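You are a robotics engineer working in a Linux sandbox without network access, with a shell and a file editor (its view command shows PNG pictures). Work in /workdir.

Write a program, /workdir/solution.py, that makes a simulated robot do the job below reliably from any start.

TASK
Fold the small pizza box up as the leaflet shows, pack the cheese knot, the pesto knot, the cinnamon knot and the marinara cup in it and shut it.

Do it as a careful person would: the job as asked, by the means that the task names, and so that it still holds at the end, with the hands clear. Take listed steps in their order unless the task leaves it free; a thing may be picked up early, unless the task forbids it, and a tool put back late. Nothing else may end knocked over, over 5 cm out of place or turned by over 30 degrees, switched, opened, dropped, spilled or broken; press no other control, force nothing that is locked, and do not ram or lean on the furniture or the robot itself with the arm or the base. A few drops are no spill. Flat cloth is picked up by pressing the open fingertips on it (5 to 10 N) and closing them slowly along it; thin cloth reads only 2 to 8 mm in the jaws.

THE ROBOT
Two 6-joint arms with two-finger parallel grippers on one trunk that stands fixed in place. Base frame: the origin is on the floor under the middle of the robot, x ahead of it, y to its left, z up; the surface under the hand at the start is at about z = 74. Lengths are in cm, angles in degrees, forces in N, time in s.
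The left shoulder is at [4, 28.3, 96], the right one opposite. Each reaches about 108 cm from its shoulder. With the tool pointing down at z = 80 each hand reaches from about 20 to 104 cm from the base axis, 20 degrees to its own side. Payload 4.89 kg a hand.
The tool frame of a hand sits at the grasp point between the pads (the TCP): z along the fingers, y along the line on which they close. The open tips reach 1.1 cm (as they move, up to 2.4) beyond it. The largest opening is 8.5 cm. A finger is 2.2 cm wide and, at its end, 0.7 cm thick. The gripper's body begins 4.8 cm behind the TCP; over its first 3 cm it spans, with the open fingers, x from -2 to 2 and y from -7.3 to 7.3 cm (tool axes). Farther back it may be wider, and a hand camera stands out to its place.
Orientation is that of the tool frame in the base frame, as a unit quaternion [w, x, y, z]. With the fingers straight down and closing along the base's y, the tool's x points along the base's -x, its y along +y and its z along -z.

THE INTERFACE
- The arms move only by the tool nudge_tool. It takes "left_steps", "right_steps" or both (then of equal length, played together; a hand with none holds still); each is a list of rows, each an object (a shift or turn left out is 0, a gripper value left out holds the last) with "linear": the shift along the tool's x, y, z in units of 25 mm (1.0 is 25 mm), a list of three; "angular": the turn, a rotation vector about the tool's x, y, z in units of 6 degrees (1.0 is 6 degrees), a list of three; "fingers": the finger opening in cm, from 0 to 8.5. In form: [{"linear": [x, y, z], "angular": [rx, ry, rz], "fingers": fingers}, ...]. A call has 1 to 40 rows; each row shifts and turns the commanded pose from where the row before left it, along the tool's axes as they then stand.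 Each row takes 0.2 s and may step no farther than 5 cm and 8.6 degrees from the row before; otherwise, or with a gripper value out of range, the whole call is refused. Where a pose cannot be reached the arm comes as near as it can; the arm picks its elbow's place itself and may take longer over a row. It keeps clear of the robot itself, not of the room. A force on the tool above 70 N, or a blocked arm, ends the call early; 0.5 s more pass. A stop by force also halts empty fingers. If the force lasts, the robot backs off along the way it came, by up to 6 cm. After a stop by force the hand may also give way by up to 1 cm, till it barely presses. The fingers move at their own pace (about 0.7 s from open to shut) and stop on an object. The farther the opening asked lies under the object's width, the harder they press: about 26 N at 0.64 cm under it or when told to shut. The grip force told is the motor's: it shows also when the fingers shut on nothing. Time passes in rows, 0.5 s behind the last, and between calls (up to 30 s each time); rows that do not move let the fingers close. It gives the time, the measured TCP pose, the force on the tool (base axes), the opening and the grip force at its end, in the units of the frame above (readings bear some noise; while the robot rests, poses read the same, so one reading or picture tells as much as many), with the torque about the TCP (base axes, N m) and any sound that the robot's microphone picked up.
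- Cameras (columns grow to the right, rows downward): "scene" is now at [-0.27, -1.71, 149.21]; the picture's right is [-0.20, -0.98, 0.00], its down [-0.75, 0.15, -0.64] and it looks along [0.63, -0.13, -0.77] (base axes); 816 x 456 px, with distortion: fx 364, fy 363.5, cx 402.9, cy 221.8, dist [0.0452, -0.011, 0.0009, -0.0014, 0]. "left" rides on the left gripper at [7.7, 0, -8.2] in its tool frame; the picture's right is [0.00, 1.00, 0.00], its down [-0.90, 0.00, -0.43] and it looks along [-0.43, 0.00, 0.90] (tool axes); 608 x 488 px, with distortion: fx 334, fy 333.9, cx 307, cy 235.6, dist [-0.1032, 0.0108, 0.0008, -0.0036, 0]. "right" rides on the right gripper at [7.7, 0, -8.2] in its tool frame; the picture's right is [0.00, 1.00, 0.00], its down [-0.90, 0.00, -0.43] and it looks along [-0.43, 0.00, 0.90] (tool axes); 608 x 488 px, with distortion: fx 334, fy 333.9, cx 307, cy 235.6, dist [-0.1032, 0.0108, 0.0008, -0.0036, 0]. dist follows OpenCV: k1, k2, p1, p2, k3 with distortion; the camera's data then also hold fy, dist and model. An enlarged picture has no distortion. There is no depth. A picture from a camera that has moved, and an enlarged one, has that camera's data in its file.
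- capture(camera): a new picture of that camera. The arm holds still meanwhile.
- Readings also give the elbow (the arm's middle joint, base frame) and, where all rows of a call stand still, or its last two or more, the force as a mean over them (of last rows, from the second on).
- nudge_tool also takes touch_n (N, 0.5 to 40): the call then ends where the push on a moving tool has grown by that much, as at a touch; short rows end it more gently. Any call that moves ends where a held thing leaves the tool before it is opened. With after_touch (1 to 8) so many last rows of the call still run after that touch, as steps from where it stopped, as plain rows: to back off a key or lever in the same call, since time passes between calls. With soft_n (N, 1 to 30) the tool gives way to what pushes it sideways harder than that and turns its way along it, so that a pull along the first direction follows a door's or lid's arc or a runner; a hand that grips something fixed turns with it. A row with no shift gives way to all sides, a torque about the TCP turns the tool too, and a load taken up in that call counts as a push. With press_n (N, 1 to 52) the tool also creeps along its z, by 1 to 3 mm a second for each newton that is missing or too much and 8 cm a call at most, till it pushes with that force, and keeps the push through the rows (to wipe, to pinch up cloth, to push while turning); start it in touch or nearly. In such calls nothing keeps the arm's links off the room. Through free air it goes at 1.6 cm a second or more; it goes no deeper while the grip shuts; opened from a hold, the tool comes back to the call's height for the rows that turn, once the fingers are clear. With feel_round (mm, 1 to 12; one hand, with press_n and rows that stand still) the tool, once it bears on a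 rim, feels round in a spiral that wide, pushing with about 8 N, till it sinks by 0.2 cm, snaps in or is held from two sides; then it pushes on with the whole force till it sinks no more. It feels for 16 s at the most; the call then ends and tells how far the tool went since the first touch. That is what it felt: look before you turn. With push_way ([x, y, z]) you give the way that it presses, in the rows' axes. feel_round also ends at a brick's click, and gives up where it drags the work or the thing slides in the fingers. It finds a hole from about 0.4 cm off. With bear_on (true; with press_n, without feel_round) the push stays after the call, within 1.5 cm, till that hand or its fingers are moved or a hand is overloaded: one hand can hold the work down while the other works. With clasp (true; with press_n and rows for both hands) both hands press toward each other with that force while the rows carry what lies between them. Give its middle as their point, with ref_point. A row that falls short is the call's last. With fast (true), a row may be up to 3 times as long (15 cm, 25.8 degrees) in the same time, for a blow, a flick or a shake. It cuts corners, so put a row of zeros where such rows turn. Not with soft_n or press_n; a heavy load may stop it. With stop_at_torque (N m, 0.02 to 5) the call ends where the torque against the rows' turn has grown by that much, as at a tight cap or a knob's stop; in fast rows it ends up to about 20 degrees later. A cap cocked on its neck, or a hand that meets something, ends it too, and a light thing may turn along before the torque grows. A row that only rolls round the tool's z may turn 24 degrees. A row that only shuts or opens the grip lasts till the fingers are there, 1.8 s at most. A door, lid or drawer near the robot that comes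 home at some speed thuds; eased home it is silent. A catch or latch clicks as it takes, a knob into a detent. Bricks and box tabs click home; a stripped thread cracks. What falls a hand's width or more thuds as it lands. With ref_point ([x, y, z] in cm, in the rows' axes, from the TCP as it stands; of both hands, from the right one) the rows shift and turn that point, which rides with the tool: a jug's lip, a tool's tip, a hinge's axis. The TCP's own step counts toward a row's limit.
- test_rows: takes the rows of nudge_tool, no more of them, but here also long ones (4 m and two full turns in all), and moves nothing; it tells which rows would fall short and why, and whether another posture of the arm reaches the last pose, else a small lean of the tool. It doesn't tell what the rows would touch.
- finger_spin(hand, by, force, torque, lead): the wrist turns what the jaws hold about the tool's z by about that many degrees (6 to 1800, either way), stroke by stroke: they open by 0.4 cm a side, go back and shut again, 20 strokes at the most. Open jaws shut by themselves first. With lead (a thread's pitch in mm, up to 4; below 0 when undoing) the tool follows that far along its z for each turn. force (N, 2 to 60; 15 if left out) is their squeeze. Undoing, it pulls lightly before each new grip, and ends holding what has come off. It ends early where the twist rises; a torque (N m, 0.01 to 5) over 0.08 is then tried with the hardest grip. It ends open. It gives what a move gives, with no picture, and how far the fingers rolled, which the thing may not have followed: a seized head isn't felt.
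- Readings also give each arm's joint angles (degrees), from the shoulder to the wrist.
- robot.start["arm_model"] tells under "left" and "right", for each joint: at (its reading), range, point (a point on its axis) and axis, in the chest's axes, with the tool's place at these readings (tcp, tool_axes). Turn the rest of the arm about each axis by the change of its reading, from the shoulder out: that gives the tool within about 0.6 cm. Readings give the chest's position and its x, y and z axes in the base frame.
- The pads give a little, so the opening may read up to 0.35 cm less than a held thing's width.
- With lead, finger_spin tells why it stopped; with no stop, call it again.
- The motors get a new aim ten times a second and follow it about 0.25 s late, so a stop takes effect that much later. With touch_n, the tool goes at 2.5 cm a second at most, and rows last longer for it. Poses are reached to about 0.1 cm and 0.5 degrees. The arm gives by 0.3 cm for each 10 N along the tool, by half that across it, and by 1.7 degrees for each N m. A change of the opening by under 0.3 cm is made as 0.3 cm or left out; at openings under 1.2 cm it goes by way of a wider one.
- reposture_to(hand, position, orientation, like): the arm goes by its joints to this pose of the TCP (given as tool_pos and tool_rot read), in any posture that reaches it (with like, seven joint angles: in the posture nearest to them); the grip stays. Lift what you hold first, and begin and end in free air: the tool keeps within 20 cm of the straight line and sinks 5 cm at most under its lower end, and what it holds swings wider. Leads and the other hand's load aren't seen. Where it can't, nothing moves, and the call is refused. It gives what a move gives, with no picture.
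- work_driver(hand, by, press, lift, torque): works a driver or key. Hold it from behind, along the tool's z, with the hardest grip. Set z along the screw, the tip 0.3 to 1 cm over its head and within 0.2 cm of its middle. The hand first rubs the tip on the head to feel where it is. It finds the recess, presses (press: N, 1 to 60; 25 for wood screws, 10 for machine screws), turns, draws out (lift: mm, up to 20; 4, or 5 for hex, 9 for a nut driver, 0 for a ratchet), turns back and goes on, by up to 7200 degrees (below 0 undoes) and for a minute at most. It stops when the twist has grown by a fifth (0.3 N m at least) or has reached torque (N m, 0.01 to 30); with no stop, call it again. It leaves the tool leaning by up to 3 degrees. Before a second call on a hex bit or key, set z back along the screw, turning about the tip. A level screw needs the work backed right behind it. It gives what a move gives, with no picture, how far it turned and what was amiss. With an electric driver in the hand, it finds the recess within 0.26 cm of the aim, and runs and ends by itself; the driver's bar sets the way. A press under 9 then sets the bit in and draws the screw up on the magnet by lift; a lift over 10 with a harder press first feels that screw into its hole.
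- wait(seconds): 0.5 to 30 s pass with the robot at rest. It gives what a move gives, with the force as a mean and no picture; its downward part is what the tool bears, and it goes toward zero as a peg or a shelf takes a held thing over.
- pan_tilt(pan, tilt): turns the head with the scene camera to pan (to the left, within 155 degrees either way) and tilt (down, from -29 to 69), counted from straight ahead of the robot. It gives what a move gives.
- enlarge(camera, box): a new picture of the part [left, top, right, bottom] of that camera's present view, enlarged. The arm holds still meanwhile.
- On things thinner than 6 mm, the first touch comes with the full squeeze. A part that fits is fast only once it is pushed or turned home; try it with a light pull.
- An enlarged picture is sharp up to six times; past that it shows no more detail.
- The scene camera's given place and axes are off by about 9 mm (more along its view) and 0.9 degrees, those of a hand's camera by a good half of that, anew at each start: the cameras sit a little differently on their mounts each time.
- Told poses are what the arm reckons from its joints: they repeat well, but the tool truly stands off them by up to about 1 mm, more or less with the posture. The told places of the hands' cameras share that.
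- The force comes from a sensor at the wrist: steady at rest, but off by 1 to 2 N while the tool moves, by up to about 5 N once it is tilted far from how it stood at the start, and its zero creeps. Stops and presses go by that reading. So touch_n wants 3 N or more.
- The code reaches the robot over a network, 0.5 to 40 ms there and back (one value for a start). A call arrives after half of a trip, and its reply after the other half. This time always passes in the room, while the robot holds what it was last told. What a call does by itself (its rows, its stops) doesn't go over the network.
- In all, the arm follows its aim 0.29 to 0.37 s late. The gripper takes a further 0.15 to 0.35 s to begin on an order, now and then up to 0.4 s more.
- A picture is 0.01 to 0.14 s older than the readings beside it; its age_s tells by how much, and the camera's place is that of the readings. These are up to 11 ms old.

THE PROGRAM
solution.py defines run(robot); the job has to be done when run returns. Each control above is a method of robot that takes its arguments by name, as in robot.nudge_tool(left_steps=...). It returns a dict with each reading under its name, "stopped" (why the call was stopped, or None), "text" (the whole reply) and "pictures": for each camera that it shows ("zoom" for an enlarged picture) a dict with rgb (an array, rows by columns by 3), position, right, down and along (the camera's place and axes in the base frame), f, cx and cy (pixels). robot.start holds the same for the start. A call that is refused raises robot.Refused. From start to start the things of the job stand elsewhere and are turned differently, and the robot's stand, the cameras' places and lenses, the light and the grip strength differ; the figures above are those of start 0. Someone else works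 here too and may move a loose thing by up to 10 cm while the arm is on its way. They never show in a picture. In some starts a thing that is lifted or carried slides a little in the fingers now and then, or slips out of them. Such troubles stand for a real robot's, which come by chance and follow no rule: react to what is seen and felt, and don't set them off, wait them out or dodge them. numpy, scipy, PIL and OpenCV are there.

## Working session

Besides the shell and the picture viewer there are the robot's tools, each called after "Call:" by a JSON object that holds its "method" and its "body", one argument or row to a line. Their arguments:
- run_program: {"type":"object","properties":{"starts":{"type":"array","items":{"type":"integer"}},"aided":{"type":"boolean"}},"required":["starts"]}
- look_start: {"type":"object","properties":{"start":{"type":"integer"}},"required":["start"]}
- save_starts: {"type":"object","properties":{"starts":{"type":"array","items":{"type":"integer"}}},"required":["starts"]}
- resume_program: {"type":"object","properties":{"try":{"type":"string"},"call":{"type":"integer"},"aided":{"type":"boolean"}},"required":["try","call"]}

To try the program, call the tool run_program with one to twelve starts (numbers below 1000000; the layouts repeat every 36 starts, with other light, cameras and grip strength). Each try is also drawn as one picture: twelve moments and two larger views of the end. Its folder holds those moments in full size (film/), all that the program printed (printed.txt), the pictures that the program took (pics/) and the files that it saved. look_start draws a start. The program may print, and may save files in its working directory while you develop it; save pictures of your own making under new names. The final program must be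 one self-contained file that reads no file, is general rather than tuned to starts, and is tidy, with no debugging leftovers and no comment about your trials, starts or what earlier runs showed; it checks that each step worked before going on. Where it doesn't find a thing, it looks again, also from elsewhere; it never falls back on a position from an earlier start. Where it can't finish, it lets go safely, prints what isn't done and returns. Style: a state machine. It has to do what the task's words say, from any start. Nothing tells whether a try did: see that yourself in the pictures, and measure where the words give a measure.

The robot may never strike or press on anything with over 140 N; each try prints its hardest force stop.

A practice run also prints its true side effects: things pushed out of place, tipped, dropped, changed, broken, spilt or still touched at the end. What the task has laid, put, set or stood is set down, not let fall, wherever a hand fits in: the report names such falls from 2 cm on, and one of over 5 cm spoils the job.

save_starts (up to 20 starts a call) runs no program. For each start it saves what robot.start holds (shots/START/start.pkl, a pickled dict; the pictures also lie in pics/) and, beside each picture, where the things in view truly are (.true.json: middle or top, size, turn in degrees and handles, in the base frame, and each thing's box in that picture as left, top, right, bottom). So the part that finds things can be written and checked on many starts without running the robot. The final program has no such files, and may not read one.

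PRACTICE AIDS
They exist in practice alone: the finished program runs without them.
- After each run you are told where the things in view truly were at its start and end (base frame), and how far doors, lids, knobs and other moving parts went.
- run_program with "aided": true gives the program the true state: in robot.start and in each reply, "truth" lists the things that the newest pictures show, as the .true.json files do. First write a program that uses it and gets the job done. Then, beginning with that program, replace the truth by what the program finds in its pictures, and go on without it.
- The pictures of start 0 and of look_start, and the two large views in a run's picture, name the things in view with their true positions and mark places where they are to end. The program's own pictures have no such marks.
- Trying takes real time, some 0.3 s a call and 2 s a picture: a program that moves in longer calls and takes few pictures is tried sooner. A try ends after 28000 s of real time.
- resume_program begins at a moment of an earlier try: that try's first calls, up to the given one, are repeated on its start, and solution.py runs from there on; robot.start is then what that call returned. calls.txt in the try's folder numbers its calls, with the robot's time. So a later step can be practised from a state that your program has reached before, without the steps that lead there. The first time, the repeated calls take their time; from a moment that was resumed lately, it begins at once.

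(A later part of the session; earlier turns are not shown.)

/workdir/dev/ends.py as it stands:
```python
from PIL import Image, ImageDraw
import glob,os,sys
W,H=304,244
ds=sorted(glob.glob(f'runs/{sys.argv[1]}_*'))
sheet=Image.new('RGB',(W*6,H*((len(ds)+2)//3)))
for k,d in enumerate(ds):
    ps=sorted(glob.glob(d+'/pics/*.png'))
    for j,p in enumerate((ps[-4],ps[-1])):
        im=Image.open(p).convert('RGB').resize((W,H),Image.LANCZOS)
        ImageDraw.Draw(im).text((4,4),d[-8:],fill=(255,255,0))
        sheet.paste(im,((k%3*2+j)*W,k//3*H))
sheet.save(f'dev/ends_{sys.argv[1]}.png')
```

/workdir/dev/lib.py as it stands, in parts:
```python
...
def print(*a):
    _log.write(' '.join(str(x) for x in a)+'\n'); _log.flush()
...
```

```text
truly, parts that move: small pizza box right back ear turns from 90 (shut) to 0 (open) degrees: 0 at the start, -69.2 to 164.1 on the way, 91.6 at the end; small pizza box right side turns from 90 (shut) to 0 (open) degrees: -0 at the start, -0 to 158.1 on the way, 90.2 at the end; small pizza box back wall turns from 90 (shut) to 0 (open) degrees: -0 at the start, -0.5 to 90.5 on the way, 87.7 at the end; small pizza box right lid wing turns from 90 (shut) to 0 (open) degrees: 0 at the start, 0 to 157.7 on the way, 91.4 at the end; small pizza box right front ear turns from 90 (shut) to 0 (open) degrees: -0 at the start, -69.2 to 161.6 on the way, 89.6 at the end; small pizza box lid turns from 90 (shut) to 0 (open) degrees: -0 at the start, -1.4 to 92 on the way, 92 at the end; small pizza box front wall turns from 90 (shut) to 0 (open) degrees: -0 at the start, -0 to 90.5 on the way, 89.5 at the end; small pizza box inner wall turns from 90 (shut) to 0 (open) degrees: -0 at the start, -0 to 108.8 on the way, 86.7 at the end

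start 415: the program ran to its end; ended at 1287 s after 688 calls; force stops 0; side effects: none; picture: runs/068_start415/film.png
truly, at the start (base frame, cm): small pizza box middle [75.5, -29.1, 74.1], turned -160.0 degrees; cheese knot middle [53.5, 1.6, 75.7], turned 153.0 degrees; small pizza box inside top [75.6, -29.2, 74.3], turned -160.0 degrees; pesto knot middle [46.1, 5.4, 75.7], turned -157.0 degrees; cinnamon knot middle [49.7, -5.9, 75.7], turned -107.0 degrees; marinara cup middle [42.2, -2.0, 75.7], turned 153.0 degrees; small pizza box right back ear middle [68.8, -44.6, 74.1], turned to 0.0 degrees (shut 90.0, open 0.0); order tray middle [47.9, -0.2, 74.6], turned 153.0 degrees; small pizza box right lid wing middle [73.9, -55.6, 74.1], turned to 0.0 degrees (shut 90.0, open 0.0); small pizza box right side middle [64.5, -33.2, 74.1], turned to 0.0 degrees (shut 90.0, open 0.0); small pizza box back wall middle [79.8, -40.5, 74.1], turned to -0.0 degrees (shut 90.0, open 0.0); small pizza box lid middle [83.9, -51.5, 74.1], turned to -0.0 degrees (shut 90.0, open 0.0); small pizza box lid flap middle [87.8, -62.0, 74.1], turned to 0.0 degrees (shut 90.0, open 0.0); small pizza box right front ear middle [60.3, -21.7, 74.1], turned to -0.0 degrees (shut 90.0, open 0.0); small pizza box inner wall middle [69.2, -12.3, 74.1], turned to -0.0 degrees (shut 90.0, open 0.0)
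truly, at the end (base frame, cm): small pizza box middle [75.1, -25.7, 74.1], turned 179.0 degrees; cheese knot middle [71.5, -29.4, 75.6], turned 158.0 degrees; small pizza box inside top [75.0, -25.9, 74.3], turned 179.0 degrees; pesto knot middle [78.1, -29.4, 75.6], turned -154.0 degrees; cinnamon knot middle [71.4, -22.5, 75.6], turned -104.0 degrees; marinara cup middle [42.2, -2.0, 75.7], turned 153.0 degrees; order tray middle [47.9, -0.2, 74.6], turned 153.0 degrees; small pizza box right side middle [65.9, -25.5, 76.7], turned to 90.2 degrees (shut 90.0, open 0.0); small pizza box wall top middle [75.2, -16.3, 79.3], turned to 88.2 degrees (shut 90.0, open 0.0); small pizza box front wall middle [75.2, -16.0, 76.7], turned to 89.4 degrees (shut 90.0, open 0.0); small pizza box inner wall middle [75.2, -16.7, 76.8], turned to 91.0 degrees (shut 90.0, open 0.0); small pizza box right back ear middle [68.6, -34.8, 76.7], turned to 91.4 degrees (shut 90.0, open 0.0)
truly, parts that move: small pizza box right back ear turns from 90 (shut) to 0 (open) degrees: 0 at the start, -65.3 to 162 on the way, 91.4 at the end; small pizza box right lid wing turns from 90 (shut) to 0 (open) degrees: 0 at the start, 0 to 156 on the way, 90.4 at the end; small pizza box right side turns from 90 (shut) to 0 (open) degrees: 0 at the start, 0 to 156.9 on the way, 90.2 at the end; small pizza box back wall turns from 90 (shut) to 0 (open) degrees: -0 at the start, -2.4 to 88.9 on the way, 28.7 at the end; small pizza box lid turns from 90 (shut) to 0 (open) degrees: -0 at the start, -1.4 to 14.4 on the way, -1 at the end; small pizza box lid flap turns from 90 (shut) to 0 (open) degrees: 0 at the start, 0 to 121.5 on the way, 69.6 at the end; small pizza box right front ear turns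 from 90 (shut) to 0 (open) degrees: -0 at the start, -65.4 to 168.2 on the way, 89.6 at the end; small pizza box inner wall turns from 90 (shut) to 0 (open) degrees: -0 at the start, -0 to 108.9 on the way, 91 at the end
Not done: marinara cup, shut

start 416: the program ran to its end; ended at 1214 s after 517 calls; force stops 1, the hardest at 70 N; side effects: none; picture: runs/068_start416/film.png
truly, at the start (base frame, cm): small pizza box middle [76.0, -2.1, 74.1], turned -152.0 degrees; cheese knot middle [56.7, 24.6, 75.7], turned 71.0 degrees; small pizza box inside top [76.1, -2.3, 74.3], turned -152.0 degrees; pesto knot middle [59.4, 32.6, 75.7], turned 121.0 degrees; cinnamon knot middle [48.7, 27.3, 75.7], turned 171.0 degrees; marinara cup middle [51.4, 35.3, 75.7], turned 71.0 degrees; small pizza box right side middle [65.6, -7.7, 74.1], turned to 0.0 degrees (shut 90.0, open 0.0); small pizza box right front ear middle [59.9, 3.2, 74.1], turned to -0.0 degrees (shut 90.0, open 0.0); order tray middle [54.1, 29.9, 74.6], turned 71.0 degrees; small pizza box right back ear middle [71.4, -18.4, 74.1], turned to 0.0 degrees (shut 90.0, open 0.0); small pizza box front wall middle [70.2, 8.7, 74.1], turned to -0.0 degrees (shut 90.0, open 0.0); small pizza box wall top middle [68.9, 11.2, 74.1], turned to -0.0 degrees (shut 90.0, open 0.0); small pizza box back wall middle [81.7, -12.9, 74.1], turned to -0.0 degrees (shut 90.0, open 0.0); small pizza box inner wall middle [67.5, 13.7, 74.1], turned to -0.0 degrees (shut 90.0, open 0.0); small pizza box right lid wing middle [78.0, -28.6, 74.1], turned to 0.0 degrees (shut 90.0, open 0.0); small pizza box lid middle [87.3, -23.2, 74.1], turned to 0.0 degrees (shut 90.0, open 0.0)
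truly, at the end (base frame, cm): small pizza box inside top [64.1, 1.0, 74.3], turned -151.0 degrees; small pizza box lid middle [64.3, 0.6, 78.9], turned to 94.0 degrees (shut 90.0, open 0.0); small pizza box wall top middle [59.4, 9.3, 79.2], turned to 92.5 degrees (shut 90.0, open 0.0); small pizza box right lid wing middle [56.7, -3.4, 76.9], turned to 92.2 degrees (shut 90.0, open 0.0); small pizza box right side middle [56.0, -3.3, 76.7], turned to 90.1 degrees (shut 90.0, open 0.0); small pizza box back wall middle [68.7, -7.4, 76.7], turned to 88.0 degrees (shut 90.0, open 0.0); small pizza box inner wall middle [59.6, 9.0, 76.7], turned to 86.7 degrees (shut 90.0, open 0.0); small pizza box lid flap middle [59.8, 8.6, 76.5], turned to 85.8 degrees (shut 90.0, open 0.0); small pizza box front wall middle [59.3, 9.6, 76.7], turned to 89.5 degrees (shut 90.0, open 0.0); small pizza box left lid wing middle [71.8, 5.0, 76.9], turned to 90.9 degrees (shut 90.0, open 0.0); small pizza box left side middle [72.0, 5.6, 76.7], turned to 90.6 degrees (shut 90.0, open 0.0); order tray middle [54.1, 29.9, 74.6], turned 71.0 degrees; box leaflet middle [96.0, 18.2, 87.3], turned -57.0 degrees
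truly, parts that move: small pizza box right side turns from 90 (shut) to 0 (open) degrees: 0 at the start, 0 to 156 on the way, 90.1 at the end; small pizza box right front ear turns from 90 (shut) to 0 (open) degrees: -0 at the start, -62.5 to 162.8 on the way, 89.6 at the end; small pizza box right back ear turns from 90 (shut) to 0 (open) degrees: 0 at the start, -62.4 to 164.8 on the way, 93 at the end; small pizza box front wall turns from 90 (shut) to 0 (open) degrees: -0 at the start, -0 to 90.5 on the way, 89.5 at the end; small pizza box wall top turns from 90 (shut) to 0 (open) degrees: -0 at the start, -0.1 to 98.3 on the way, 92.5 at the end; small pizza box back wall turns from 90 (shut) to 0 (open) degrees: -0 at the start, -0.3 to 90.5 on the way, 88 at the end; small pizza box inner wall turns from 90 (shut) to 0 (open) degrees: -0 at the start, -0 to 109.1 on the way, 86.7 at the end; small pizza box right lid wing turns from 90 (shut) to 0 (open) degrees: 0 at the start, 0 to 159.1 on the way, 92.2 at the end
fold panel: stopped in row 13 (left hand): the force on the tool passed its limit at 70 N (the readings are from after the stop); the commanded pose is now the measured one

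start 417: the program ran to its end; ended at 1050 s after 442 calls; force stops 0; side effects: none; picture: runs/068_start417/film.png
truly, at the start (base frame, cm): small pizza box middle [74.6, -23.5, 74.1], turned -175.0 degrees; cheese knot middle [70.3, 22.8, 75.7], turned -113.0 degrees; small pizza box inside top [74.6, -23.7, 74.3], turned -175.0 degrees; pesto knot middle [67.1, 15.1, 75.7], turned -63.0 degrees; cinnamon knot middle [78.1, 19.6, 75.7], turned -13.0 degrees; marinara cup middle [74.8, 11.8, 75.7], turned -113.0 degrees; order tray middle [72.6, 17.3, 74.6], turned -113.0 degrees; small pizza box right side middle [62.9, -24.6, 74.1], turned to 0.0 degrees (shut 90.0, open 0.0); small pizza box right front ear middle [61.8, -12.4, 74.1], turned to -0.0 degrees (shut 90.0, open 0.0); small pizza box inner wall middle [72.9, -5.6, 74.1], turned to 0.0 degrees (shut 90.0, open 0.0); small pizza box right back ear middle [64.0, -36.7, 74.1], turned to 0.0 degrees (shut 90.0, open 0.0); small pizza box wall top middle [73.2, -8.4, 74.1], turned to -0.0 degrees (shut 90.0, open 0.0); small pizza box front wall middle [73.4, -11.3, 74.1], turned to -0.0 degrees (shut 90.0, open 0.0); small pizza box back wall middle [75.7, -35.7, 74.1], turned to -0.0 degrees (shut 90.0, open 0.0)
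truly, at the end (base frame, cm): small pizza box middle [68.4, -14.7, 74.1], turned -174.0 degrees; cheese knot middle [65.5, -18.7, 75.6], turned -105.0 degrees; small pizza box inside top [68.4, -14.8, 74.3], turned -174.0 degrees; pesto knot middle [72.1, -17.9, 75.6], turned -53.0 degrees; cinnamon knot middle [64.7, -12.0, 75.6], turned -6.0 degrees; marinara cup middle [71.7, -11.1, 75.6], turned -106.0 degrees; small pizza box wall top middle [67.4, -5.4, 79.2], turned to 92.7 degrees (shut 90.0, open 0.0); small pizza box front wall middle [67.3, -5.0, 76.7], turned to 89.5 degrees (shut 90.0, open 0.0); small pizza box inner wall middle [67.4, -5.8, 76.7], turned to 86.5 degrees (shut 90.0, open 0.0); small pizza box lid middle [68.5, -15.3, 78.9], turned to 93.7 degrees (shut 90.0, open 0.0); small pizza box lid flap middle [67.5, -6.2, 76.5], turned to 86.2 degrees (shut 90.0, open 0.0); small pizza box left lid wing middle [77.0, -14.1, 76.9], turned to 91.5 degrees (shut 90.0, open 0.0); small pizza box left side middle [77.5, -13.7, 76.7], turned to 90.8 degrees (shut 90.0, open 0.0); order tray middle [72.6, 17.3, 74.6], turned -113.0 degrees; small pizza box left back ear middle [75.6, -23.2, 76.7], turned to 91.1 degrees (shut 90.0, open 0.0); small pizza box back wall middle [69.5, -24.3, 76.7], turned to 88.3 degrees (shut 90.0, open 0.0)
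truly, parts that move: small pizza box right side turns from 90 (shut) to 0 (open) degrees: 0 at the start, 0 to 159 on the way, 90.9 at the end; small pizza box right front ear turns from 90 (shut) to 0 (open) degrees: -0 at the start, -72.1 to 165.6 on the way, 89.6 at the end; small pizza box inner wall turns from 90 (shut) to 0 (open) degrees: 0 at the start, 0 to 109.5 on the way, 86.5 at the end; small pizza box right back ear turns from 90 (shut) to 0 (open) degrees: 0 at the start, -72 to 163.4 on the way, 92.3 at the end; small pizza box wall top turns from 90 (shut) to 0 (open) degrees: -0 at the start, -0 to 98.1 on the way, 92.7 at the end; small pizza box front wall turns from 90 (shut) to 0 (open) degrees: -0 at the start, -0 to 90.5 on the way, 89.5 at the end; small pizza box back wall turns from 90 (shut) to 0 (open) degrees: -0 at the start, -0.1 to 90.5 on the way, 88.3 at the end; small pizza box left side turns from 90 (shut) to 0 (open) degrees: 0 at the start, 0 to 157.9 on the way, 90.8 at the end

start 418: the program ran to its end; ended at 1062 s after 458 calls; force stops 0; side effects: none; picture: runs/068_start418/film.png
truly, at the start (base frame, cm): small pizza box middle [76.4, -19.9, 74.1], turned -128.0 degrees; cheese knot middle [55.5, 14.4, 75.7], turned -158.0 degrees; small pizza box inside top [76.5, -20.0, 74.3], turned -128.0 degrees; pesto knot middle [47.7, 11.3, 75.7], turned -108.0 degrees; cinnamon knot middle [58.6, 6.6, 75.7], turned -58.0 degrees; marinara cup middle [50.8, 3.5, 75.7], turned -158.0 degrees; small pizza box right front ear middle [59.5, -21.5, 74.1], turned to -0.0 degrees (shut 90.0, open 0.0); small pizza box right side middle [69.1, -29.1, 74.1], turned to 0.0 degrees (shut 90.0, open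 0.0); small pizza box wall top middle [64.5, -10.6, 74.1], turned to -0.0 degrees (shut 90.0, open 0.0); small pizza box front wall middle [66.7, -12.3, 74.1], turned to -0.0 degrees (shut 90.0, open 0.0); order tray middle [53.1, 8.9, 74.6], turned -158.0 degrees; small pizza box inner wall middle [62.2, -8.8, 74.1], turned to 0.0 degrees (shut 90.0, open 0.0); small pizza box right back ear middle [78.7, -36.6, 74.1], turned to 0.0 degrees (shut 90.0, open 0.0); small pizza box left front ear middle [73.9, -3.1, 74.1], turned to -0.0 degrees (shut 90.0, open 0.0); small pizza box back wall middle [86.0, -27.4, 74.1], turned to -0.0 degrees (shut 90.0, open 0.0)
truly, at the end (base frame, cm): small pizza box inside top [71.2, -8.7, 74.3], turned -165.0 degrees; small pizza box lid middle [71.4, -9.2, 78.9], turned to 94.0 degrees (shut 90.0, open 0.0); small pizza box wall top middle [68.7, 0.5, 79.2], turned to 91.7 degrees (shut 90.0, open 0.0); small pizza box right lid wing middle [63.0, -11.2, 76.9], turned to 91.4 degrees (shut 90.0, open 0.0); small pizza box right side middle [62.4, -11.0, 76.7], turned to 90.1 degrees (shut 90.0, open 0.0); small pizza box back wall middle [73.8, -18.0, 76.7], turned to 88.1 degrees (shut 90.0, open 0.0); small pizza box inner wall middle [68.8, 0.1, 76.7], turned to 87.5 degrees (shut 90.0, open 0.0); small pizza box lid flap middle [68.9, -0.3, 76.5], turned to 85.9 degrees (shut 90.0, open 0.0); small pizza box front wall middle [68.6, 0.8, 76.7], turned to 89.4 degrees (shut 90.0, open 0.0); small pizza box left lid wing middle [79.6, -6.6, 76.9], turned to 91.6 degrees (shut 90.0, open 0.0); small pizza box left side middle [80.0, -6.1, 76.7], turned to 90.1 degrees (shut 90.0, open 0.0); order tray middle [53.1, 9.0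, 74.6], turned -158.0 degrees; box leaflet middle [104.2, 0.2, 87.3], turned -36.0 degrees
truly, parts that move: small pizza box right front ear turns from 90 (shut) to 0 (open) degrees: -0 at the start, -68.5 to 163.7 on the way, 89.6 at the end; small pizza box right side turns from 90 (shut) to 0 (open) degrees: 0 at the start, 0 to 157.8 on the way, 90.1 at the end; small pizza box wall top turns from 90 (shut) to 0 (open) degrees: -0 at the start, -0.1 to 97.4 on the way, 91.7 at the end; small pizza box front wall turns from 90 (shut) to 0 (open) degrees: -0 at the start, -0 to 90.5 on the way, 89.4 at the end; small pizza box inner wall turns from 90 (shut) to 0 (open) degrees: 0 at the start, 0 to 108.4 on the way, 87.5 at the end; small pizza box right back ear turns from 90 (shut) to 0 (open) degrees: 0 at the start, -68.5 to 162.8 on the way, 91.8 at the end; small pizza box left front ear turns from 90 (shut) to 0 (open) degrees: -0 at the start, -68 to 165.2 on the way, 89.6 at the end; small pizza box back wall turns from 90 (shut) to 0 (open) degrees: -0 at the start, -1.6 to 90.5 on the way, 88.1 at the end

start 419: the program ran to its end; ended at 1070 s after 454 calls; force stops 0; side effects: none; picture: runs/068_start419/film.png
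truly, at the start (base frame, cm): small pizza box middle [68.5, -23.8, 74.1], turned 165.0 degrees; cheese knot middle [80.7, 19.2, 75.7], turned -139.0 degrees; small pizza box inside top [68.4, -24.0, 74.3], turned 165.0 degrees; pesto knot middle [74.4, 13.7, 75.7], turned -89.0 degrees; cinnamon knot middle [86.2, 12.9, 75.7], turned -39.0 degrees; marinara cup middle [79.9, 7.4, 75.7], turned -139.0 degrees; small pizza box back wall middle [65.3, -35.6, 74.1], turned to -0.0 degrees (shut 90.0, open 0.0); small pizza box left back ear middle [76.6, -38.6, 74.1], turned to 0.0 degrees (shut 90.0, open 0.0); small pizza box left side middle [79.8, -26.9, 74.1], turned to 0.0 degrees (shut 90.0, open 0.0); small pizza box right back ear middle [54.0, -32.5, 74.1], turned to 0.0 degrees (shut 90.0, open 0.0); small pizza box right side middle [57.2, -20.8, 74.1], turned to 0.0 degrees (shut 90.0, open 0.0); small pizza box lid middle [62.2, -46.9, 74.1], turned to 0.0 degrees (shut 90.0, open 0.0); small pizza box left lid wing middle [72.5, -50.0, 74.1], turned to 0.0 degrees (shut 90.0, open 0.0); small pizza box front wall middle [71.7, -12.0, 74.1], turned to -0.0 degrees (shut 90.0, open 0.0); small pizza box right lid wing middle [51.8, -44.5, 74.1], turned to 0.0 degrees (shut 90.0, open 0.0); small pizza box left front ear middle [83.0, -15.0, 74.1], turned to -0.0 degrees (shut 90.0, open 0.0)
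truly, at the end (base frame, cm): small pizza box middle [72.4, -16.0, 74.1], turned 157.0 degrees; cheese knot middle [67.7, -18.1, 75.6], turned -136.0 degrees; small pizza box inside top [72.3, -16.1, 74.3], turned 157.0 degrees; pesto knot middle [74.2, -20.6, 75.6], turned -85.0 degrees; cinnamon knot middle [70.5, -11.6, 75.6], turned -36.0 degrees; marinara cup middle [76.6, -14.1, 75.6], turned -135.0 degrees; small pizza box wall top middle [76.0, -7.4, 79.2], turned to 92.8 degrees (shut 90.0, open 0.0); small pizza box front wall middle [76.1, -7.1, 76.7], turned to 89.5 degrees (shut 90.0, open 0.0); small pizza box inner wall middle [75.9, -7.7, 76.7], turned to 86.4 degrees (shut 90.0, open 0.0); small pizza box lid middle [72.1, -16.6, 78.9], turned to 93.9 degrees (shut 90.0, open 0.0); small pizza box lid flap middle [75.7, -8.1, 76.5], turned to 85.9 degrees (shut 90.0, open 0.0); order tray middle [80.3, 13.3, 74.6], turned -139.0 degrees; small pizza box right lid wing middle [64.2, -13.0, 76.9], turned to 91.5 degrees (shut 90.0, open 0.0); small pizza box right side middle [64.0, -12.4, 76.7], turned to 90.3 degrees (shut 90.0, open 0.0); small pizza box right back ear middle [63.0, -22.0, 76.7], turned to 92.3 degrees (shut 90.0, open 0.0); small pizza box back wall middle [68.6, -24.9, 76.7], turned to 88.2 degrees (shut 90.0, open 0.0)
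truly, parts that move: small pizza box back wall turns from 90 (shut) to 0 (open) degrees: -0 at the start, -0.1 to 90.6 on the way, 88.2 at the end; small pizza box left back ear turns from 90 (shut) to 0 (open) degrees: 0 at the start, -68.6 to 165.9 on the way, 93.5 at the end; small pizza box left side turns from 90 (shut) to 0 (open) degrees: 0 at the start, 0 to 157.9 on the way, 90.6 at the end; small pizza box right back ear turns from 90 (shut) to 0 (open) degrees: 0 at the start, -67.5 to 163.5 on the way, 92.3 at the end; small pizza box right side turns from 90 (shut) to 0 (open) degrees: 0 at the start, 0 to 157.6 on the way, 90.3 at the end; small pizza box lid turns from 90 (shut) to 0 (open) degrees: 0 at the start, 0 to 93.9 on the way, 93.9 at the end; small pizza box left lid wing turns from 90 (shut) to 0 (open) degrees: 0 at the start, 0 to 158.3 on the way, 91.8 at the end; small pizza box front wall turns from 90 (shut) to 0 (open) degrees: -0 at the start, -0 to 90.5 on the way, 89.5 at the end

start 420: the program ran to its end; ended at 1108 s after 476 calls; force stops 0; side effects: none; picture: runs/068_start420/film.png
truly, at the start (base frame, cm): small pizza box middle [73.1, -15.2, 74.1], turned -143.0 degrees; cheese knot middle [64.0, 18.0, 75.7], turned 143.0 degrees; small pizza box inside top [73.2, -15.3, 74.3], turned -143.0 degrees; pesto knot middle [57.4, 23.1, 75.7], turned -167.0 degrees; cinnamon knot middle [59.0, 11.3, 75.7], turned -117.0 degrees; marinara cup middle [52.3, 16.4, 75.7], turned 143.0 degrees; small pizza box right front ear middle [56.4, -12.4, 74.1], turned to -0.0 degrees (shut 90.0, open 0.0); small pizza box right side middle [63.7, -22.2, 74.1], turned to 0.0 degrees (shut 90.0, open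 0.0); small pizza box front wall middle [65.8, -5.4, 74.1], turned to -0.0 degrees (shut 90.0, open 0.0); small pizza box wall top middle [64.0, -3.1, 74.1], turned to -0.0 degrees (shut 90.0, open 0.0); small pizza box inner wall middle [62.3, -0.8, 74.1], turned to 0.0 degrees (shut 90.0, open 0.0); small pizza box right back ear middle [71.0, -31.9, 74.1], turned to 0.0 degrees (shut 90.0, open 0.0); small pizza box back wall middle [80.4, -25.0, 74.1], turned to -0.0 degrees (shut 90.0, open 0.0); small pizza box left front ear middle [75.1, 1.7, 74.1], turned to -0.0 degrees (shut 90.0, open 0.0); small pizza box left side middle [82.5, -8.1, 74.1], turned to 0.0 degrees (shut 90.0, open 0.0); order tray middle [58.2, 17.2, 74.6], turned 143.0 degrees
truly, at the end (base frame, cm): small pizza box middle [78.8, -21.2, 74.1], turned 179.0 degrees; cheese knot middle [75.2, -24.8, 75.6], turned 155.0 degrees; small pizza box inside top [78.8, -21.4, 74.3], turned 179.0 degrees; pesto knot middle [82.0, -24.9, 75.6], turned -174.0 degrees; cinnamon knot middle [75.4, -17.9, 75.6], turned -126.0 degrees; marinara cup middle [82.3, -18.1, 75.6], turned 153.0 degrees; small pizza box wall top middle [79.0, -11.9, 79.2], turned to 92.9 degrees (shut 90.0, open 0.0); small pizza box front wall middle [79.0, -11.5, 76.7], turned to 89.5 degrees (shut 90.0, open 0.0); small pizza box inner wall middle [79.0, -12.2, 76.7], turned to 86.3 degrees (shut 90.0, open 0.0); small pizza box lid flap middle [79.0, -12.7, 76.5], turned to 85.9 degrees (shut 90.0, open 0.0); small pizza box lid middle [78.8, -21.9, 78.9], turned to 94.0 degrees (shut 90.0, open 0.0); small pizza box right lid wing middle [70.1, -21.4, 76.9], turned to 91.3 degrees (shut 90.0, open 0.0); small pizza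 box right side middle [69.7, -21.0, 76.7], turned to 90.1 degrees (shut 90.0, open 0.0); small pizza box right back ear middle [72.3, -30.3, 76.7], turned to 92.4 degrees (shut 90.0, open 0.0); box leaflet middle [94.7, 18.8, 87.3], turned -55.0 degrees; small pizza box back wall middle [78.6, -31.0, 76.7], turned to 88.1 degrees (shut 90.0, open 0.0)
truly, parts that move: small pizza box right front ear turns from 90 (shut) to 0 (open) degrees: -0 at the start, -70.6 to 162.5 on the way, 89.6 at the end; small pizza box right side turns from 90 (shut) to 0 (open) degrees: 0 at the start, 0 to 158.5 on the way, 90.1 at the end; small pizza box front wall turns from 90 (shut) to 0 (open) degrees: -0 at the start, -0.1 to 90.5 on the way, 89.5 at the end; small pizza box wall top turns from 90 (shut) to 0 (open) degrees: -0 at the start, -0.1 to 97.8 on the way, 92.9 at the end; small pizza box inner wall turns from 90 (shut) to 0 (open) degrees: 0 at the start, 0 to 104.5 on the way, 86.3 at the end; small pizza box right back ear turns from 90 (shut) to 0 (open) degrees: 0 at the start, -70.6 to 163.8 on the way, 92.4 at the end; small pizza box back wall turns from 90 (shut) to 0 (open) degrees: -0 at the start, -0.2 to 90.5 on the way, 88.1 at the end; small pizza box left front ear turns from 90 (shut) to 0 (open) degrees: -0 at the start, -66.7 to 162.8 on the way, 89.6 at the end

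start 421: the program ran to its end; ended at 1151 s after 512 calls; force stops 0; side effects: none; picture: runs/068_start421/film.png
truly, at the start (base frame, cm): small pizza box middle [81.5, -0.8, 74.1], turned -160.0 degrees; cheese knot middle [53.4, 21.1, 75.7], turned -11.0 degrees; small pizza box inside top [81.5, -1.0, 74.3], turned -160.0 degrees; pesto knot middle [61.7, 19.5, 75.7], turned 39.0 degrees; cinnamon knot middle [55.0, 29.3, 75.7], turned 89.0 degrees; marinara cup middle [63.2, 27.7, 75.7], turned -11.0 degrees; small pizza box right side middle [70.5, -4.8, 74.1], turned to 0.0 degrees (shut 90.0, open 0.0); small pizza box right front ear middle [66.3, 6.7, 74.1], turned to -0.0 degrees (shut 90.0, open 0.0); small pizza box right back ear middle [74.7, -16.3, 74.1], turned to 0.0 degrees (shut 90.0, open 0.0); small pizza box front wall middle [77.2, 10.7, 74.1], turned to -0.0 degrees (shut 90.0, open 0.0); small pizza box right lid wing middle [79.7, -27.3, 74.1], turned to 0.0 degrees (shut 90.0, open 0.0); small pizza box back wall middle [85.7, -12.3, 74.1], turned to -0.0 degrees (shut 90.0, open 0.0); small pizza box wall top middle [76.3, 13.4, 74.1], turned to -0.0 degrees (shut 90.0, open 0.0); small pizza box inner wall middle [75.3, 16.1, 74.1], turned to -0.0 degrees (shut 90.0, open 0.0); order tray middle [58.3, 24.4, 74.6], turned -11.0 degrees; small pizza box lid middle [89.7, -23.3, 74.1], turned to 0.0 degrees (shut 90.0, open 0.0)
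truly, at the end (base frame, cm): small pizza box lid middle [76.2, 1.0, 79.3], turned to 92.1 degrees (shut 90.0, open 0.0); small pizza box right lid wing middle [68.0, -1.8, 77.2], turned to 92.1 degrees (shut 90.0, open 0.0); small pizza box wall top middle [72.6, 10.3, 79.2], turned to 92.2 degrees (shut 90.0, open 0.0); small pizza box right side middle [67.4, -1.7, 76.7], turned to 90.5 degrees (shut 90.0, open 0.0); small pizza box right back ear middle [73.4, -9.2, 76.7], turned to 92.9 degrees (shut 90.0, open 0.0); small pizza box lid flap middle [72.9, 9.6, 77.1], turned to 87.6 degrees (shut 90.0, open 0.0); small pizza box inner wall middle [72.7, 10.0, 76.7], turned to 87.0 degrees (shut 90.0, open 0.0); small pizza box back wall middle [79.4, -7.5, 76.7], turned to 87.9 degrees (shut 90.0, open 0.0); small pizza box front wall middle [72.5, 10.6, 76.7], turned to 89.5 degrees (shut 90.0, open 0.0); small pizza box left lid wing middle [84.1, 4.4, 77.2], turned to 92.2 degrees (shut 90.0, open 0.0); small pizza box left side middle [84.4, 4.9, 76.7], turned to 90.9 degrees (shut 90.0, open 0.0); order tray middle [58.3, 24.4, 74.6], turned -11.0 degrees; box leaflet middle [104.7, 20.3, 87.3], turned -35.0 degrees
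truly, parts that move: small pizza box right side turns from 90 (shut) to 0 (open) degrees: 0 at the start, 0 to 158.7 on the way, 90.5 at the end; small pizza box right front ear turns from 90 (shut) to 0 (open) degrees: -0 at the start, -71.3 to 162.8 on the way, 89.6 at the end; small pizza box right back ear turns from 90 (shut) to 0 (open) degrees: 0 at the start, -71.2 to 165.9 on the way, 92.9 at the end; small pizza box front wall turns from 90 (shut) to 0 (open) degrees: -0 at the start, -0 to 90.5 on the way, 89.5 at the end; small pizza box right lid wing turns from 90 (shut) to 0 (open) degrees: 0 at the start, 0 to 158.8 on the way, 92.1 at the end; small pizza box back wall turns from 90 (shut) to 0 (open) degrees: -0 at the start, -0.4 to 90.5 on the way, 87.9 at the end; small pizza box wall top turns from 90 (shut) to 0 (open) degrees: -0 at the start, -0 to 98.1 on the way, 92.2 at the end; small pizza box inner wall turns from 90 (shut) to 0 (open) degrees: -0 at the start, -0 to 110.5 on the way, 87 at the end

start 422: the program ran to its end; ended at 1179 s after 497 calls; force stops 0; side effects: none; picture: runs/068_start422/film.png
truly, at the start (base frame, cm): small pizza box middle [82.4, -22.7, 74.1], turned -157.0 degrees; cheese knot middle [53.3, 14.8, 75.7], turned -50.0 degrees; small pizza box inside top [82.5, -22.9, 74.3], turned -157.0 degrees; pesto knot middle [58.7, 8.4, 75.7], turned 0.0 degrees; cinnamon knot middle [59.7, 20.2, 75.7], turned 50.0 degrees; marinara cup middle [65.1, 13.8, 75.7], turned -50.0 degrees; order tray middle [59.2, 14.3, 74.6], turned -50.0 degrees; small pizza box right front ear middle [66.8, -16.0, 74.1], turned to -0.0 degrees (shut 90.0, open 0.0); small pizza box right side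 middle [71.6, -27.3, 74.1], turned to -0.0 degrees (shut 90.0, open 0.0); small pizza box right back ear middle [76.4, -38.5, 74.1], turned to 0.0 degrees (shut 90.0, open 0.0); small pizza box front wall middle [77.6, -11.4, 74.1], turned to -0.0 degrees (shut 90.0, open 0.0); small pizza box wall top middle [76.5, -8.8, 74.1], turned to -0.0 degrees (shut 90.0, open 0.0); small pizza box inner wall middle [75.4, -6.2, 74.1], turned to -0.0 degrees (shut 90.0, open 0.0); small pizza box back wall middle [87.2, -34.0, 74.1], turned to -0.0 degrees (shut 90.0, open 0.0); small pizza box right lid wing middle [82.0, -49.2, 74.1], turned to 0.0 degrees (shut 90.0, open 0.0)
truly, at the end (base frame, cm): small pizza box middle [76.2, -10.8, 74.1], turned -178.0 degrees; cheese knot middle [72.7, -14.6, 75.6], turned -90.0 degrees; small pizza box inside top [76.2, -11.0, 74.3], turned -178.0 degrees; pesto knot middle [79.6, -14.2, 75.6], turned 9.0 degrees; cinnamon knot middle [72.6, -7.7, 75.6], turned 57.0 degrees; marinara cup middle [79.3, -7.4, 75.6], turned -47.0 degrees; small pizza box wall top middle [75.9, -1.4, 79.3], turned to 90.0 degrees (shut 90.0, open 0.0); small pizza box front wall middle [75.9, -1.1, 76.7], turned to 89.4 degrees (shut 90.0, open 0.0); small pizza box lid middle [76.2, -11.5, 79.2], turned to 92.2 degrees (shut 90.0, open 0.0); small pizza box lid flap middle [76.0, -2.3, 77.1], turned to 87.6 degrees (shut 90.0, open 0.0); small pizza box inner wall middle [76.0, -1.8, 76.7], turned to 89.2 degrees (shut 90.0, open 0.0); small pizza box right lid wing middle [67.6, -11.4, 77.2], turned to 91.6 degrees (shut 90.0, open 0.0); small pizza box right side middle [67.1, -11.0, 76.7], turned to 90.2 degrees (shut 90.0, open 0.0); small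 pizza box right back ear middle [70.2, -20.1, 76.7], turned to 92.6 degrees (shut 90.0, open 0.0); small pizza box back wall middle [76.5, -20.5, 76.7], turned to 87.9 degrees (shut 90.0, open 0.0); order tray middle [59.2, 14.3, 74.6], turned -50.0 degrees
truly, parts that move: small pizza box right front ear turns from 90 (shut) to 0 (open) degrees: -0 at the start, -68.1 to 165.3 on the way, 89.6 at the end; small pizza box right side turns from 90 (shut) to 0 (open) degrees: -0 at the start, -0 to 157.7 on the way, 90.2 at the end; small pizza box right back ear turns from 90 (shut) to 0 (open) degrees: 0 at the start, -68 to 165.6 on the way, 92.6 at the end; small pizza box front wall turns from 90 (shut) to 0 (open) degrees: -0 at the start, -0 to 90.5 on the way, 89.4 at the end; small pizza box wall top turns from 90 (shut) to 0 (open) degrees: -0 at the start, -0 to 97.3 on the way, 90 at the end; small pizza box inner wall turns from 90 (shut) to 0 (open) degrees: -0 at the start, -0 to 100.9 on the way, 89.2 at the end; small pizza box back wall turns from 90 (shut) to 0 (open) degrees: -0 at the start, -2.5 to 90.5 on the way, 87.9 at the end; small pizza box right lid wing turns from 90 (shut) to 0 (open) degrees: 0 at the start, 0 to 157.9 on the way, 91.6 at the end

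start 423: the program ran to its end; ended at 1206 s after 481 calls; force stops 0; side effects: none; picture: runs/068_start423/film.png
truly, at the start (base frame, cm): small pizza box middle [71.4, -18.3, 74.1], turned -161.0 degrees; cheese knot middle [55.0, 6.8, 75.7], turned 53.0 degrees; small pizza box inside top [71.5, -18.5, 74.3], turned -161.0 degrees; pesto knot middle [60.0, 13.5, 75.7], turned 103.0 degrees; cinnamon knot middle [48.3, 11.8, 75.7], turned 153.0 degrees; marinara cup middle [53.3, 18.5, 75.7], turned 53.0 degrees; small pizza box right side middle [60.4, -22.2, 74.1], turned to 0.0 degrees (shut 90.0, open 0.0); small pizza box right back ear middle [64.4, -33.6, 74.1], turned to 0.0 degrees (shut 90.0, open 0.0); small pizza box right front ear middle [56.3, -10.6, 74.1], turned to 0.0 degrees (shut 90.0, open 0.0); box leaflet middle [95.4, 17.9, 87.3], turned -38.0 degrees; small pizza box back wall middle [75.4, -29.8, 74.1], turned to -0.0 degrees (shut 90.0, open 0.0); small pizza box front wall middle [67.4, -6.8, 74.1], turned to -0.0 degrees (shut 90.0, open 0.0); small pizza box wall top middle [66.5, -4.0, 74.1], turned to -0.0 degrees (shut 90.0, open 0.0); order tray middle [54.2, 12.7, 74.6], turned 53.0 degrees; small pizza box right lid wing middle [69.3, -44.7, 74.1], turned to 0.0 degrees (shut 90.0, open 0.0); small pizza box inner wall middle [65.5, -1.3, 74.1], turned to -0.0 degrees (shut 90.0, open 0.0)
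truly, at the end (base frame, cm): small pizza box middle [72.2, -10.4, 74.1], turned -179.0 degrees; cheese knot middle [68.7, -14.1, 75.6], turned 92.0 degrees; small pizza box inside top [72.2, -10.6, 74.3], turned -179.0 degrees; pesto knot middle [75.4, -13.9, 75.6], turned 137.0 degrees; cinnamon knot middle [68.7, -7.2, 75.6], turned -170.0 degrees; marinara cup middle [75.5, -7.2, 75.6], turned 47.0 degrees; small pizza box wall top middle [72.1, -1.1, 79.3], turned to 89.9 degrees (shut 90.0, open 0.0); small pizza box front wall middle [72.1, -0.7, 76.7], turned to 89.4 degrees (shut 90.0, open 0.0); small pizza box lid flap middle [72.1, -1.9, 77.3], turned to 87.8 degrees (shut 90.0, open 0.0); small pizza box inner wall middle [72.1, -1.5, 76.7], turned to 89.3 degrees (shut 90.0, open 0.0); small pizza box lid middle [72.2, -11.1, 79.3], turned to 91.9 degrees (shut 90.0, open 0.0); small pizza box right lid wing middle [63.6, -10.8, 77.3], turned to 92.2 degrees (shut 90.0, open 0.0); small pizza box right side middle [63.0, -10.5, 76.7], turned to 89.6 degrees (shut 90.0, open 0.0); small pizza box right back ear middle [66.0, -19.8, 76.7], turned to 91.0 degrees (shut 90.0, open 0.0); small pizza box back wall middle [72.3, -20.2, 76.7], turned to 87.6 degrees (shut 90.0, open 0.0); box leaflet middle [95.4, 17.9, 87.3], turned -38.0 degrees
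truly, parts that move: small pizza box right side turns from 90 (shut) to 0 (open) degrees: 0 at the start, 0 to 155.3 on the way, 89.6 at the end; small pizza box right back ear turns from 90 (shut) to 0 (open) degrees: 0 at the start, -59.7 to 162.1 on the way, 91 at the end; small pizza box right front ear turns from 90 (shut) to 0 (open) degrees: 0 at the start, -59.7 to 162 on the way, 89.6 at the end; small pizza box back wall turns from 90 (shut) to 0 (open) degrees: -0 at the start, -0.2 to 90.5 on the way, 87.6 at the end; small pizza box front wall turns from 90 (shut) to 0 (open) degrees: -0 at the start, -0 to 90.5 on the way, 89.4 at the end; small pizza box wall top turns from 90 (shut) to 0 (open) degrees: -0 at the start, -0.3 to 97.3 on the way, 89.9 at the end; small pizza box right lid wing turns from 90 (shut) to 0 (open) degrees: 0 at the start, 0 to 158.8 on the way, 92.2 at the end; small pizza box inner wall turns from 90 (shut) to 0 (open) degrees: -0 at the start, -0.1 to 103.7 on the way, 89.3 at the end
```

```bash
cd /workdir; cmp solution.py dev/final_v2.py && echo same; cat runs/068_start415/printed.txt; ls runs/068_start415/pics/*.png | tail -130 | xargs -n1 basename | tr '\n' ' '; echo; sed -n '385,440p' runs/068_start415/calls.txt | tr '\n' ';'; python3 dev/ends.py 068
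```

```text
same
Not done: marinara cup, shut
482_right.png 484_right.png 486_right.png 488_right.png 490_right.png 492_right.png 494_right.png 496_right.png 498_right.png 500_right.png 502_right.png 504_right.png 506_right.png 508_right.png 510_right.png 512_right.png 514_right.png 516_right.png 518_right.png 520_right.png 522_right.png 524_right.png 526_right.png 529_right.png 531_right.png 533_right.png 535_right.png 537_right.png 539_right.png 541_right.png 543_right.png 545_right.png 547_right.png 549_right.png 551_right.png 553_right.png 555_right.png 557_right.png 559_right.png 561_right.png 563_right.png 565_right.png 567_right.png 569_right.png 571_right.png 573_right.png 575_right.png 577_right.png 579_right.png 581_right.png 583_right.png 586_right.png 588_right.png 590_right.png 592_right.png 594_right.png 596_right.png 598_right.png 600_right.png 602_right.png 604_right.png 606_right.png 608_right.png 610_right.png 612_right.png 614_right.png 616_right.png 618_right.png 620_right.png 622_right.png 624_right.png 626_right.png 628_right.png 630_right.png 632_right.png 634_right.png 636_right.png 638_right.png 640_right.png 642_right.png 644_right.png 647_right.png 649_right.png 651_right.png 653_right.png 655_right.png 657_right.png 659_right.png 661_right.png 663_right.png 665_right.png 667_right.png 669_right.png 671_right.png 673_right.png 675_right.png 677_right.png 679_right.png 681_right.png 683_right.png 685_right.png 687_right.png 689_right.png 691_right.png 693_right.png 695_right.png 697_right.png 699_right.png 701_right.png 703_right.png 705_right.png 707_right.png 710_right.png 712_right.png 714_right.png 716_right.png 718_right.png 720_right.png 722_right.png 724_right.png 726_right.png 728_right.png 730_right.png 732_right.png 734_right.png 736_right.png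 738_right.png 740_right.png 742_right.png 744_right.png 
385 942.7 s nudge_tool;386 945.0 s nudge_tool;387 947.2 s nudge_tool;388 949.5 s nudge_tool;389 950.6 s nudge_tool;390 951.7 s nudge_tool;391 954.2 s nudge_tool;392 955.0 s nudge_tool;393 956.1 s nudge_tool;394 957.2 s nudge_tool;395 958.7 s nudge_tool;396 958.7 s capture;397 961.4 s nudge_tool;398 964.5 s nudge_tool;399 967.4 s nudge_tool;400 968.9 s nudge_tool;401 970.6 s nudge_tool;402 972.5 s nudge_tool;403 974.3 s nudge_tool;404 976.1 s nudge_tool;405 976.1 s capture;406 978.8 s nudge_tool;407 978.9 s capture;408 983.6 s nudge_tool;409 985.9 s nudge_tool;410 988.3 s nudge_tool;411 990.8 s nudge_tool;412 993.3 s nudge_tool;413 994.4 s nudge_tool;414 995.4 s nudge_tool;415 997.7 s nudge_tool;416 1000.2 s nudge_tool;417 1001.2 s nudge_tool;418 1002.3 s nudge_tool;419 1003.8 s nudge_tool;420 1006.7 s nudge_tool;421 1009.1 s nudge_tool;422 1010.7 s nudge_tool;423 1012.4 s nudge_tool;424 1014.2 s nudge_tool;425 1016.1 s nudge_tool;426 1017.9 s nudge_tool;427 1017.9 s capture;428 1024.4 s nudge_tool;429 1024.4 s capture;430 1026.4 s nudge_tool;431 1026.4 s capture;432 1028.4 s nudge_tool;433 1028.4 s capture;434 1030.4 s nudge_tool;435 1030.5 s capture;436 1032.4 s nudge_tool;437 1032.5 s capture;438 1034.5 s nudge_tool;439 1034.5 s capture;440 1036.5 s nudge_tool;
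```

```bash
cd /workdir; sed -n '/^def find_things/,$p' src/c_see.py; sed -n '1,75p' src/d_room.py
```

```text
# ---------------------------------------------------------------------------------- the table

THINGS = ('cheese knot', 'pesto knot', 'cinnamon knot', 'marinara cup')


def footprint(box, grow=0.0):
    """The map cells under the box."""
    mask = np.zeros(GRID_SIZE, np.uint8)
    for name in BLANK:
        cells = (box.corners(name)[:, 1::-1] - GRID_LOW[::-1]) / CELL
        cv2.fillConvexPoly(mask, np.round(cells).astype(np.int32), 1)
    return depth_in(mask == 0) <= grow


def depth_in(mask):
    """How far inside the mask each cell lies; below 0 outside it."""
    if mask.all() or not mask.any():
        return np.full(mask.shape, 99.0 if mask.any() else -99.0)
    return CELL * (ndimage.distance_transform_edt(mask) - ndimage.distance_transform_edt(~mask))


def learn_colours(views, box):
    """Take each camera's colours of card and table from the flat blank and its surroundings."""
    on, around = footprint(box, -1.5), footprint(box, 7) & ~footprint(box, 2)
    for camera in {view.camera for view in views}:
        laid = [(view.from_above(view.colour)[..., :2], view.from_above(view.seen) > 0.99)
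                for view in views if view.camera is camera]
        card = np.concatenate([colour[on & seen] for colour, seen in laid])
        table = np.concatenate([colour[around & seen] for colour, seen in laid])
        if len(card) > 500:
            camera.card = np.median(card, 0)
            camera.table = camera.card + (-0.18, 0.32)
            grey = table[norm(table - camera.table) < 0.12]
            if len(grey) > 200:
                camera.table = np.median(grey, 0)


def ground_in(view, blank):
    """Which cells a view shows as bare table top (or mat), as the floor below, and at all."""
    smooth = cv2.GaussianBlur(view.colour, (0, 0), 1.5)
    light = cv2.GaussianBlur(view.colour[..., 2], (0, 0), 0.8)
    rough = view.from_above(cv2.morphologyEx(light, cv2.MORPH_GRADIENT, np.ones((5, 5))))
    tint = view.from_above(smooth)[..., :2] - view.camera.table
    seen = (view.from_above(view.seen) > 0.99) & (norm(GRID - view.eye[:2]) < 1.5 * (view.eye[2] - TABLE))
    grey = seen & (norm(tint) < 0.1) & (tint[..., 0] - tint[..., 1] < 0.085) & (rough < 0.13)
    mat = ndimage.binary_opening(seen & (tint[..., 0] < -0.3), iterations=2)
    known = ndimage.binary_dilation(mat, iterations=3) | blank
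    parts, _ = ndimage.label(ndimage.binary_opening(grey | known, iterations=2))
    sizes = np.bincount(parts.ravel())
    joined = np.isin(parts, parts[blank]) | (sizes[parts] * CELL ** 2 > 900)
    floor = seen & (tint[..., 0] > 0.28) & (tint[..., 1] > -0.35) & ~blank
    return joined & (parts > 0) & (grey | mat), floor, seen


def best_rectangle(votes):
    """The turned rectangle on the map that holds the most votes, as a mask."""
    centre = np.argwhere(votes > 0).mean(0) * CELL + GRID_LOW
    steps = np.arange(-120, 120.0)
    plane = np.stack(np.meshgrid(steps, steps, indexing='ij'), -1)

    def best_at(yaw):
        cells = (centre + plane @ rot(UP, yaw)[:2, :2].T - GRID_LOW) / CELL
        turned = View.read(votes, cells[..., ::-1]) - 1e-3
        limits = [[100, 140], [100, 140]]
        for axis in (0, 1, 0, 1, 0, 1):
            total = np.cumsum(turned.take(range(*limits[1 - axis]), 1 - axis).sum(1 - axis))
            end = (total - np.minimum.accumulate(total)).argmax()
            begin = total[:end + 1].argmin()
            limits[axis] = [begin + 1, max(end + 1, begin + 2)]
        return total[end] - total[begin], yaw, limits

    _, yaw, _ = max(best_at(yaw) for yaw in np.arange(0, 90, 3.0))
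    _, yaw, limits = max(best_at(yaw + more) for more in np.arange(-2.5, 2.6, 0.5))
```

```bash
cd /workdir; grep -n "def find_things" src/*; sed -n '/^def doughy/,/^def tray_under/p' src/d_room.py src/c_see.py src/e_plan.py; python3 - <<'E'
from PIL import Image, ImageDraw
import glob,os
ps=sorted(glob.glob('runs/068_start415/pics/*.png'))
i=[k for k,p in enumerate(ps) if '482_right' in p][0]
sel=ps[i-1:i+5]
print(sel)
W,H=456,366
sheet=Image.new('RGB',(W*3,H*2))
for k,p in enumerate(sel):
    im=Image.open(p).convert('RGB').resize((W,H),Image.LANCZOS); ImageDraw.Draw(im).text((4,4),os.path.basename(p),fill=(255,255,0)); sheet.paste(im,(k%3*W,k//3*H))
sheet.save('dev/t415.png')
E
```

```text
src/d_room.py:100:def find_things(view):
def doughy(colour):
    """How much colours, taken against the table's, look like a knot."""
    return np.clip((-colour[..., 1] - 0.42) / 0.12, 0, 1) * (colour[..., 0] > -0.1)


def find_things(view):
    """The knots and cups that a view shows, as (middle, colour) and as middles."""
    colour = cv2.GaussianBlur(view.colour, (0, 0), 0.8) - np.r_[view.camera.table, 0].astype(np.float32)
    seen = ndimage.binary_erosion(view.from_above(view.seen, 2) > 0.99, iterations=5)
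    seen &= norm(GRID - view.eye[:2]) < view.eye[2] - TABLE
    low, high = view.from_above(colour, 1.7), view.from_above(colour, 3.05)
    red = np.clip((high[..., 0] + high[..., 1] - 0.06) / 0.1, 0, 1) * (high[..., 0] > 0.1)

    def cell(middle):
        return tuple(np.round((middle - GRID_LOW) / CELL).astype(int))

    knots = [(middle, np.median(low[norm(GRID - middle) < 1.5], 0))
             for middle in blobs(doughy(low), 8, 24) if seen[cell(middle)]]
    return knots, [middle for middle in blobs(red, 12, 30)
                   if seen[cell(middle)] and red[abs(norm(GRID - middle) - 4.2) < 0.6].mean() < 0.15]


def name_things(knots, cups):
    """Tell apart three knots and a cup that stand together: the reddest, then the brightest."""
    for cup in sorted(cups, key=lambda cup: sum(norm(knot[0] - cup) for knot in knots)):
        near = [knot for knot in knots if norm(knot[0] - cup) < 22]
        if len(near) == 3:
            near.sort(key=lambda knot: knot[1][0])
            pesto, cheese = sorted(near[:2], key=lambda knot: knot[1][2])
            return dict(zip(THINGS, (cheese[0], pesto[0], near[2][0], cup)))
    return None


def tray_under(things):
['runs/068_start415/pics/480_right.png', 'runs/068_start415/pics/482_right.png', 'runs/068_start415/pics/484_right.png', 'runs/068_start415/pics/486_right.png', 'runs/068_start415/pics/488_right.png', 'runs/068_start415/pics/490_right.png']
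```

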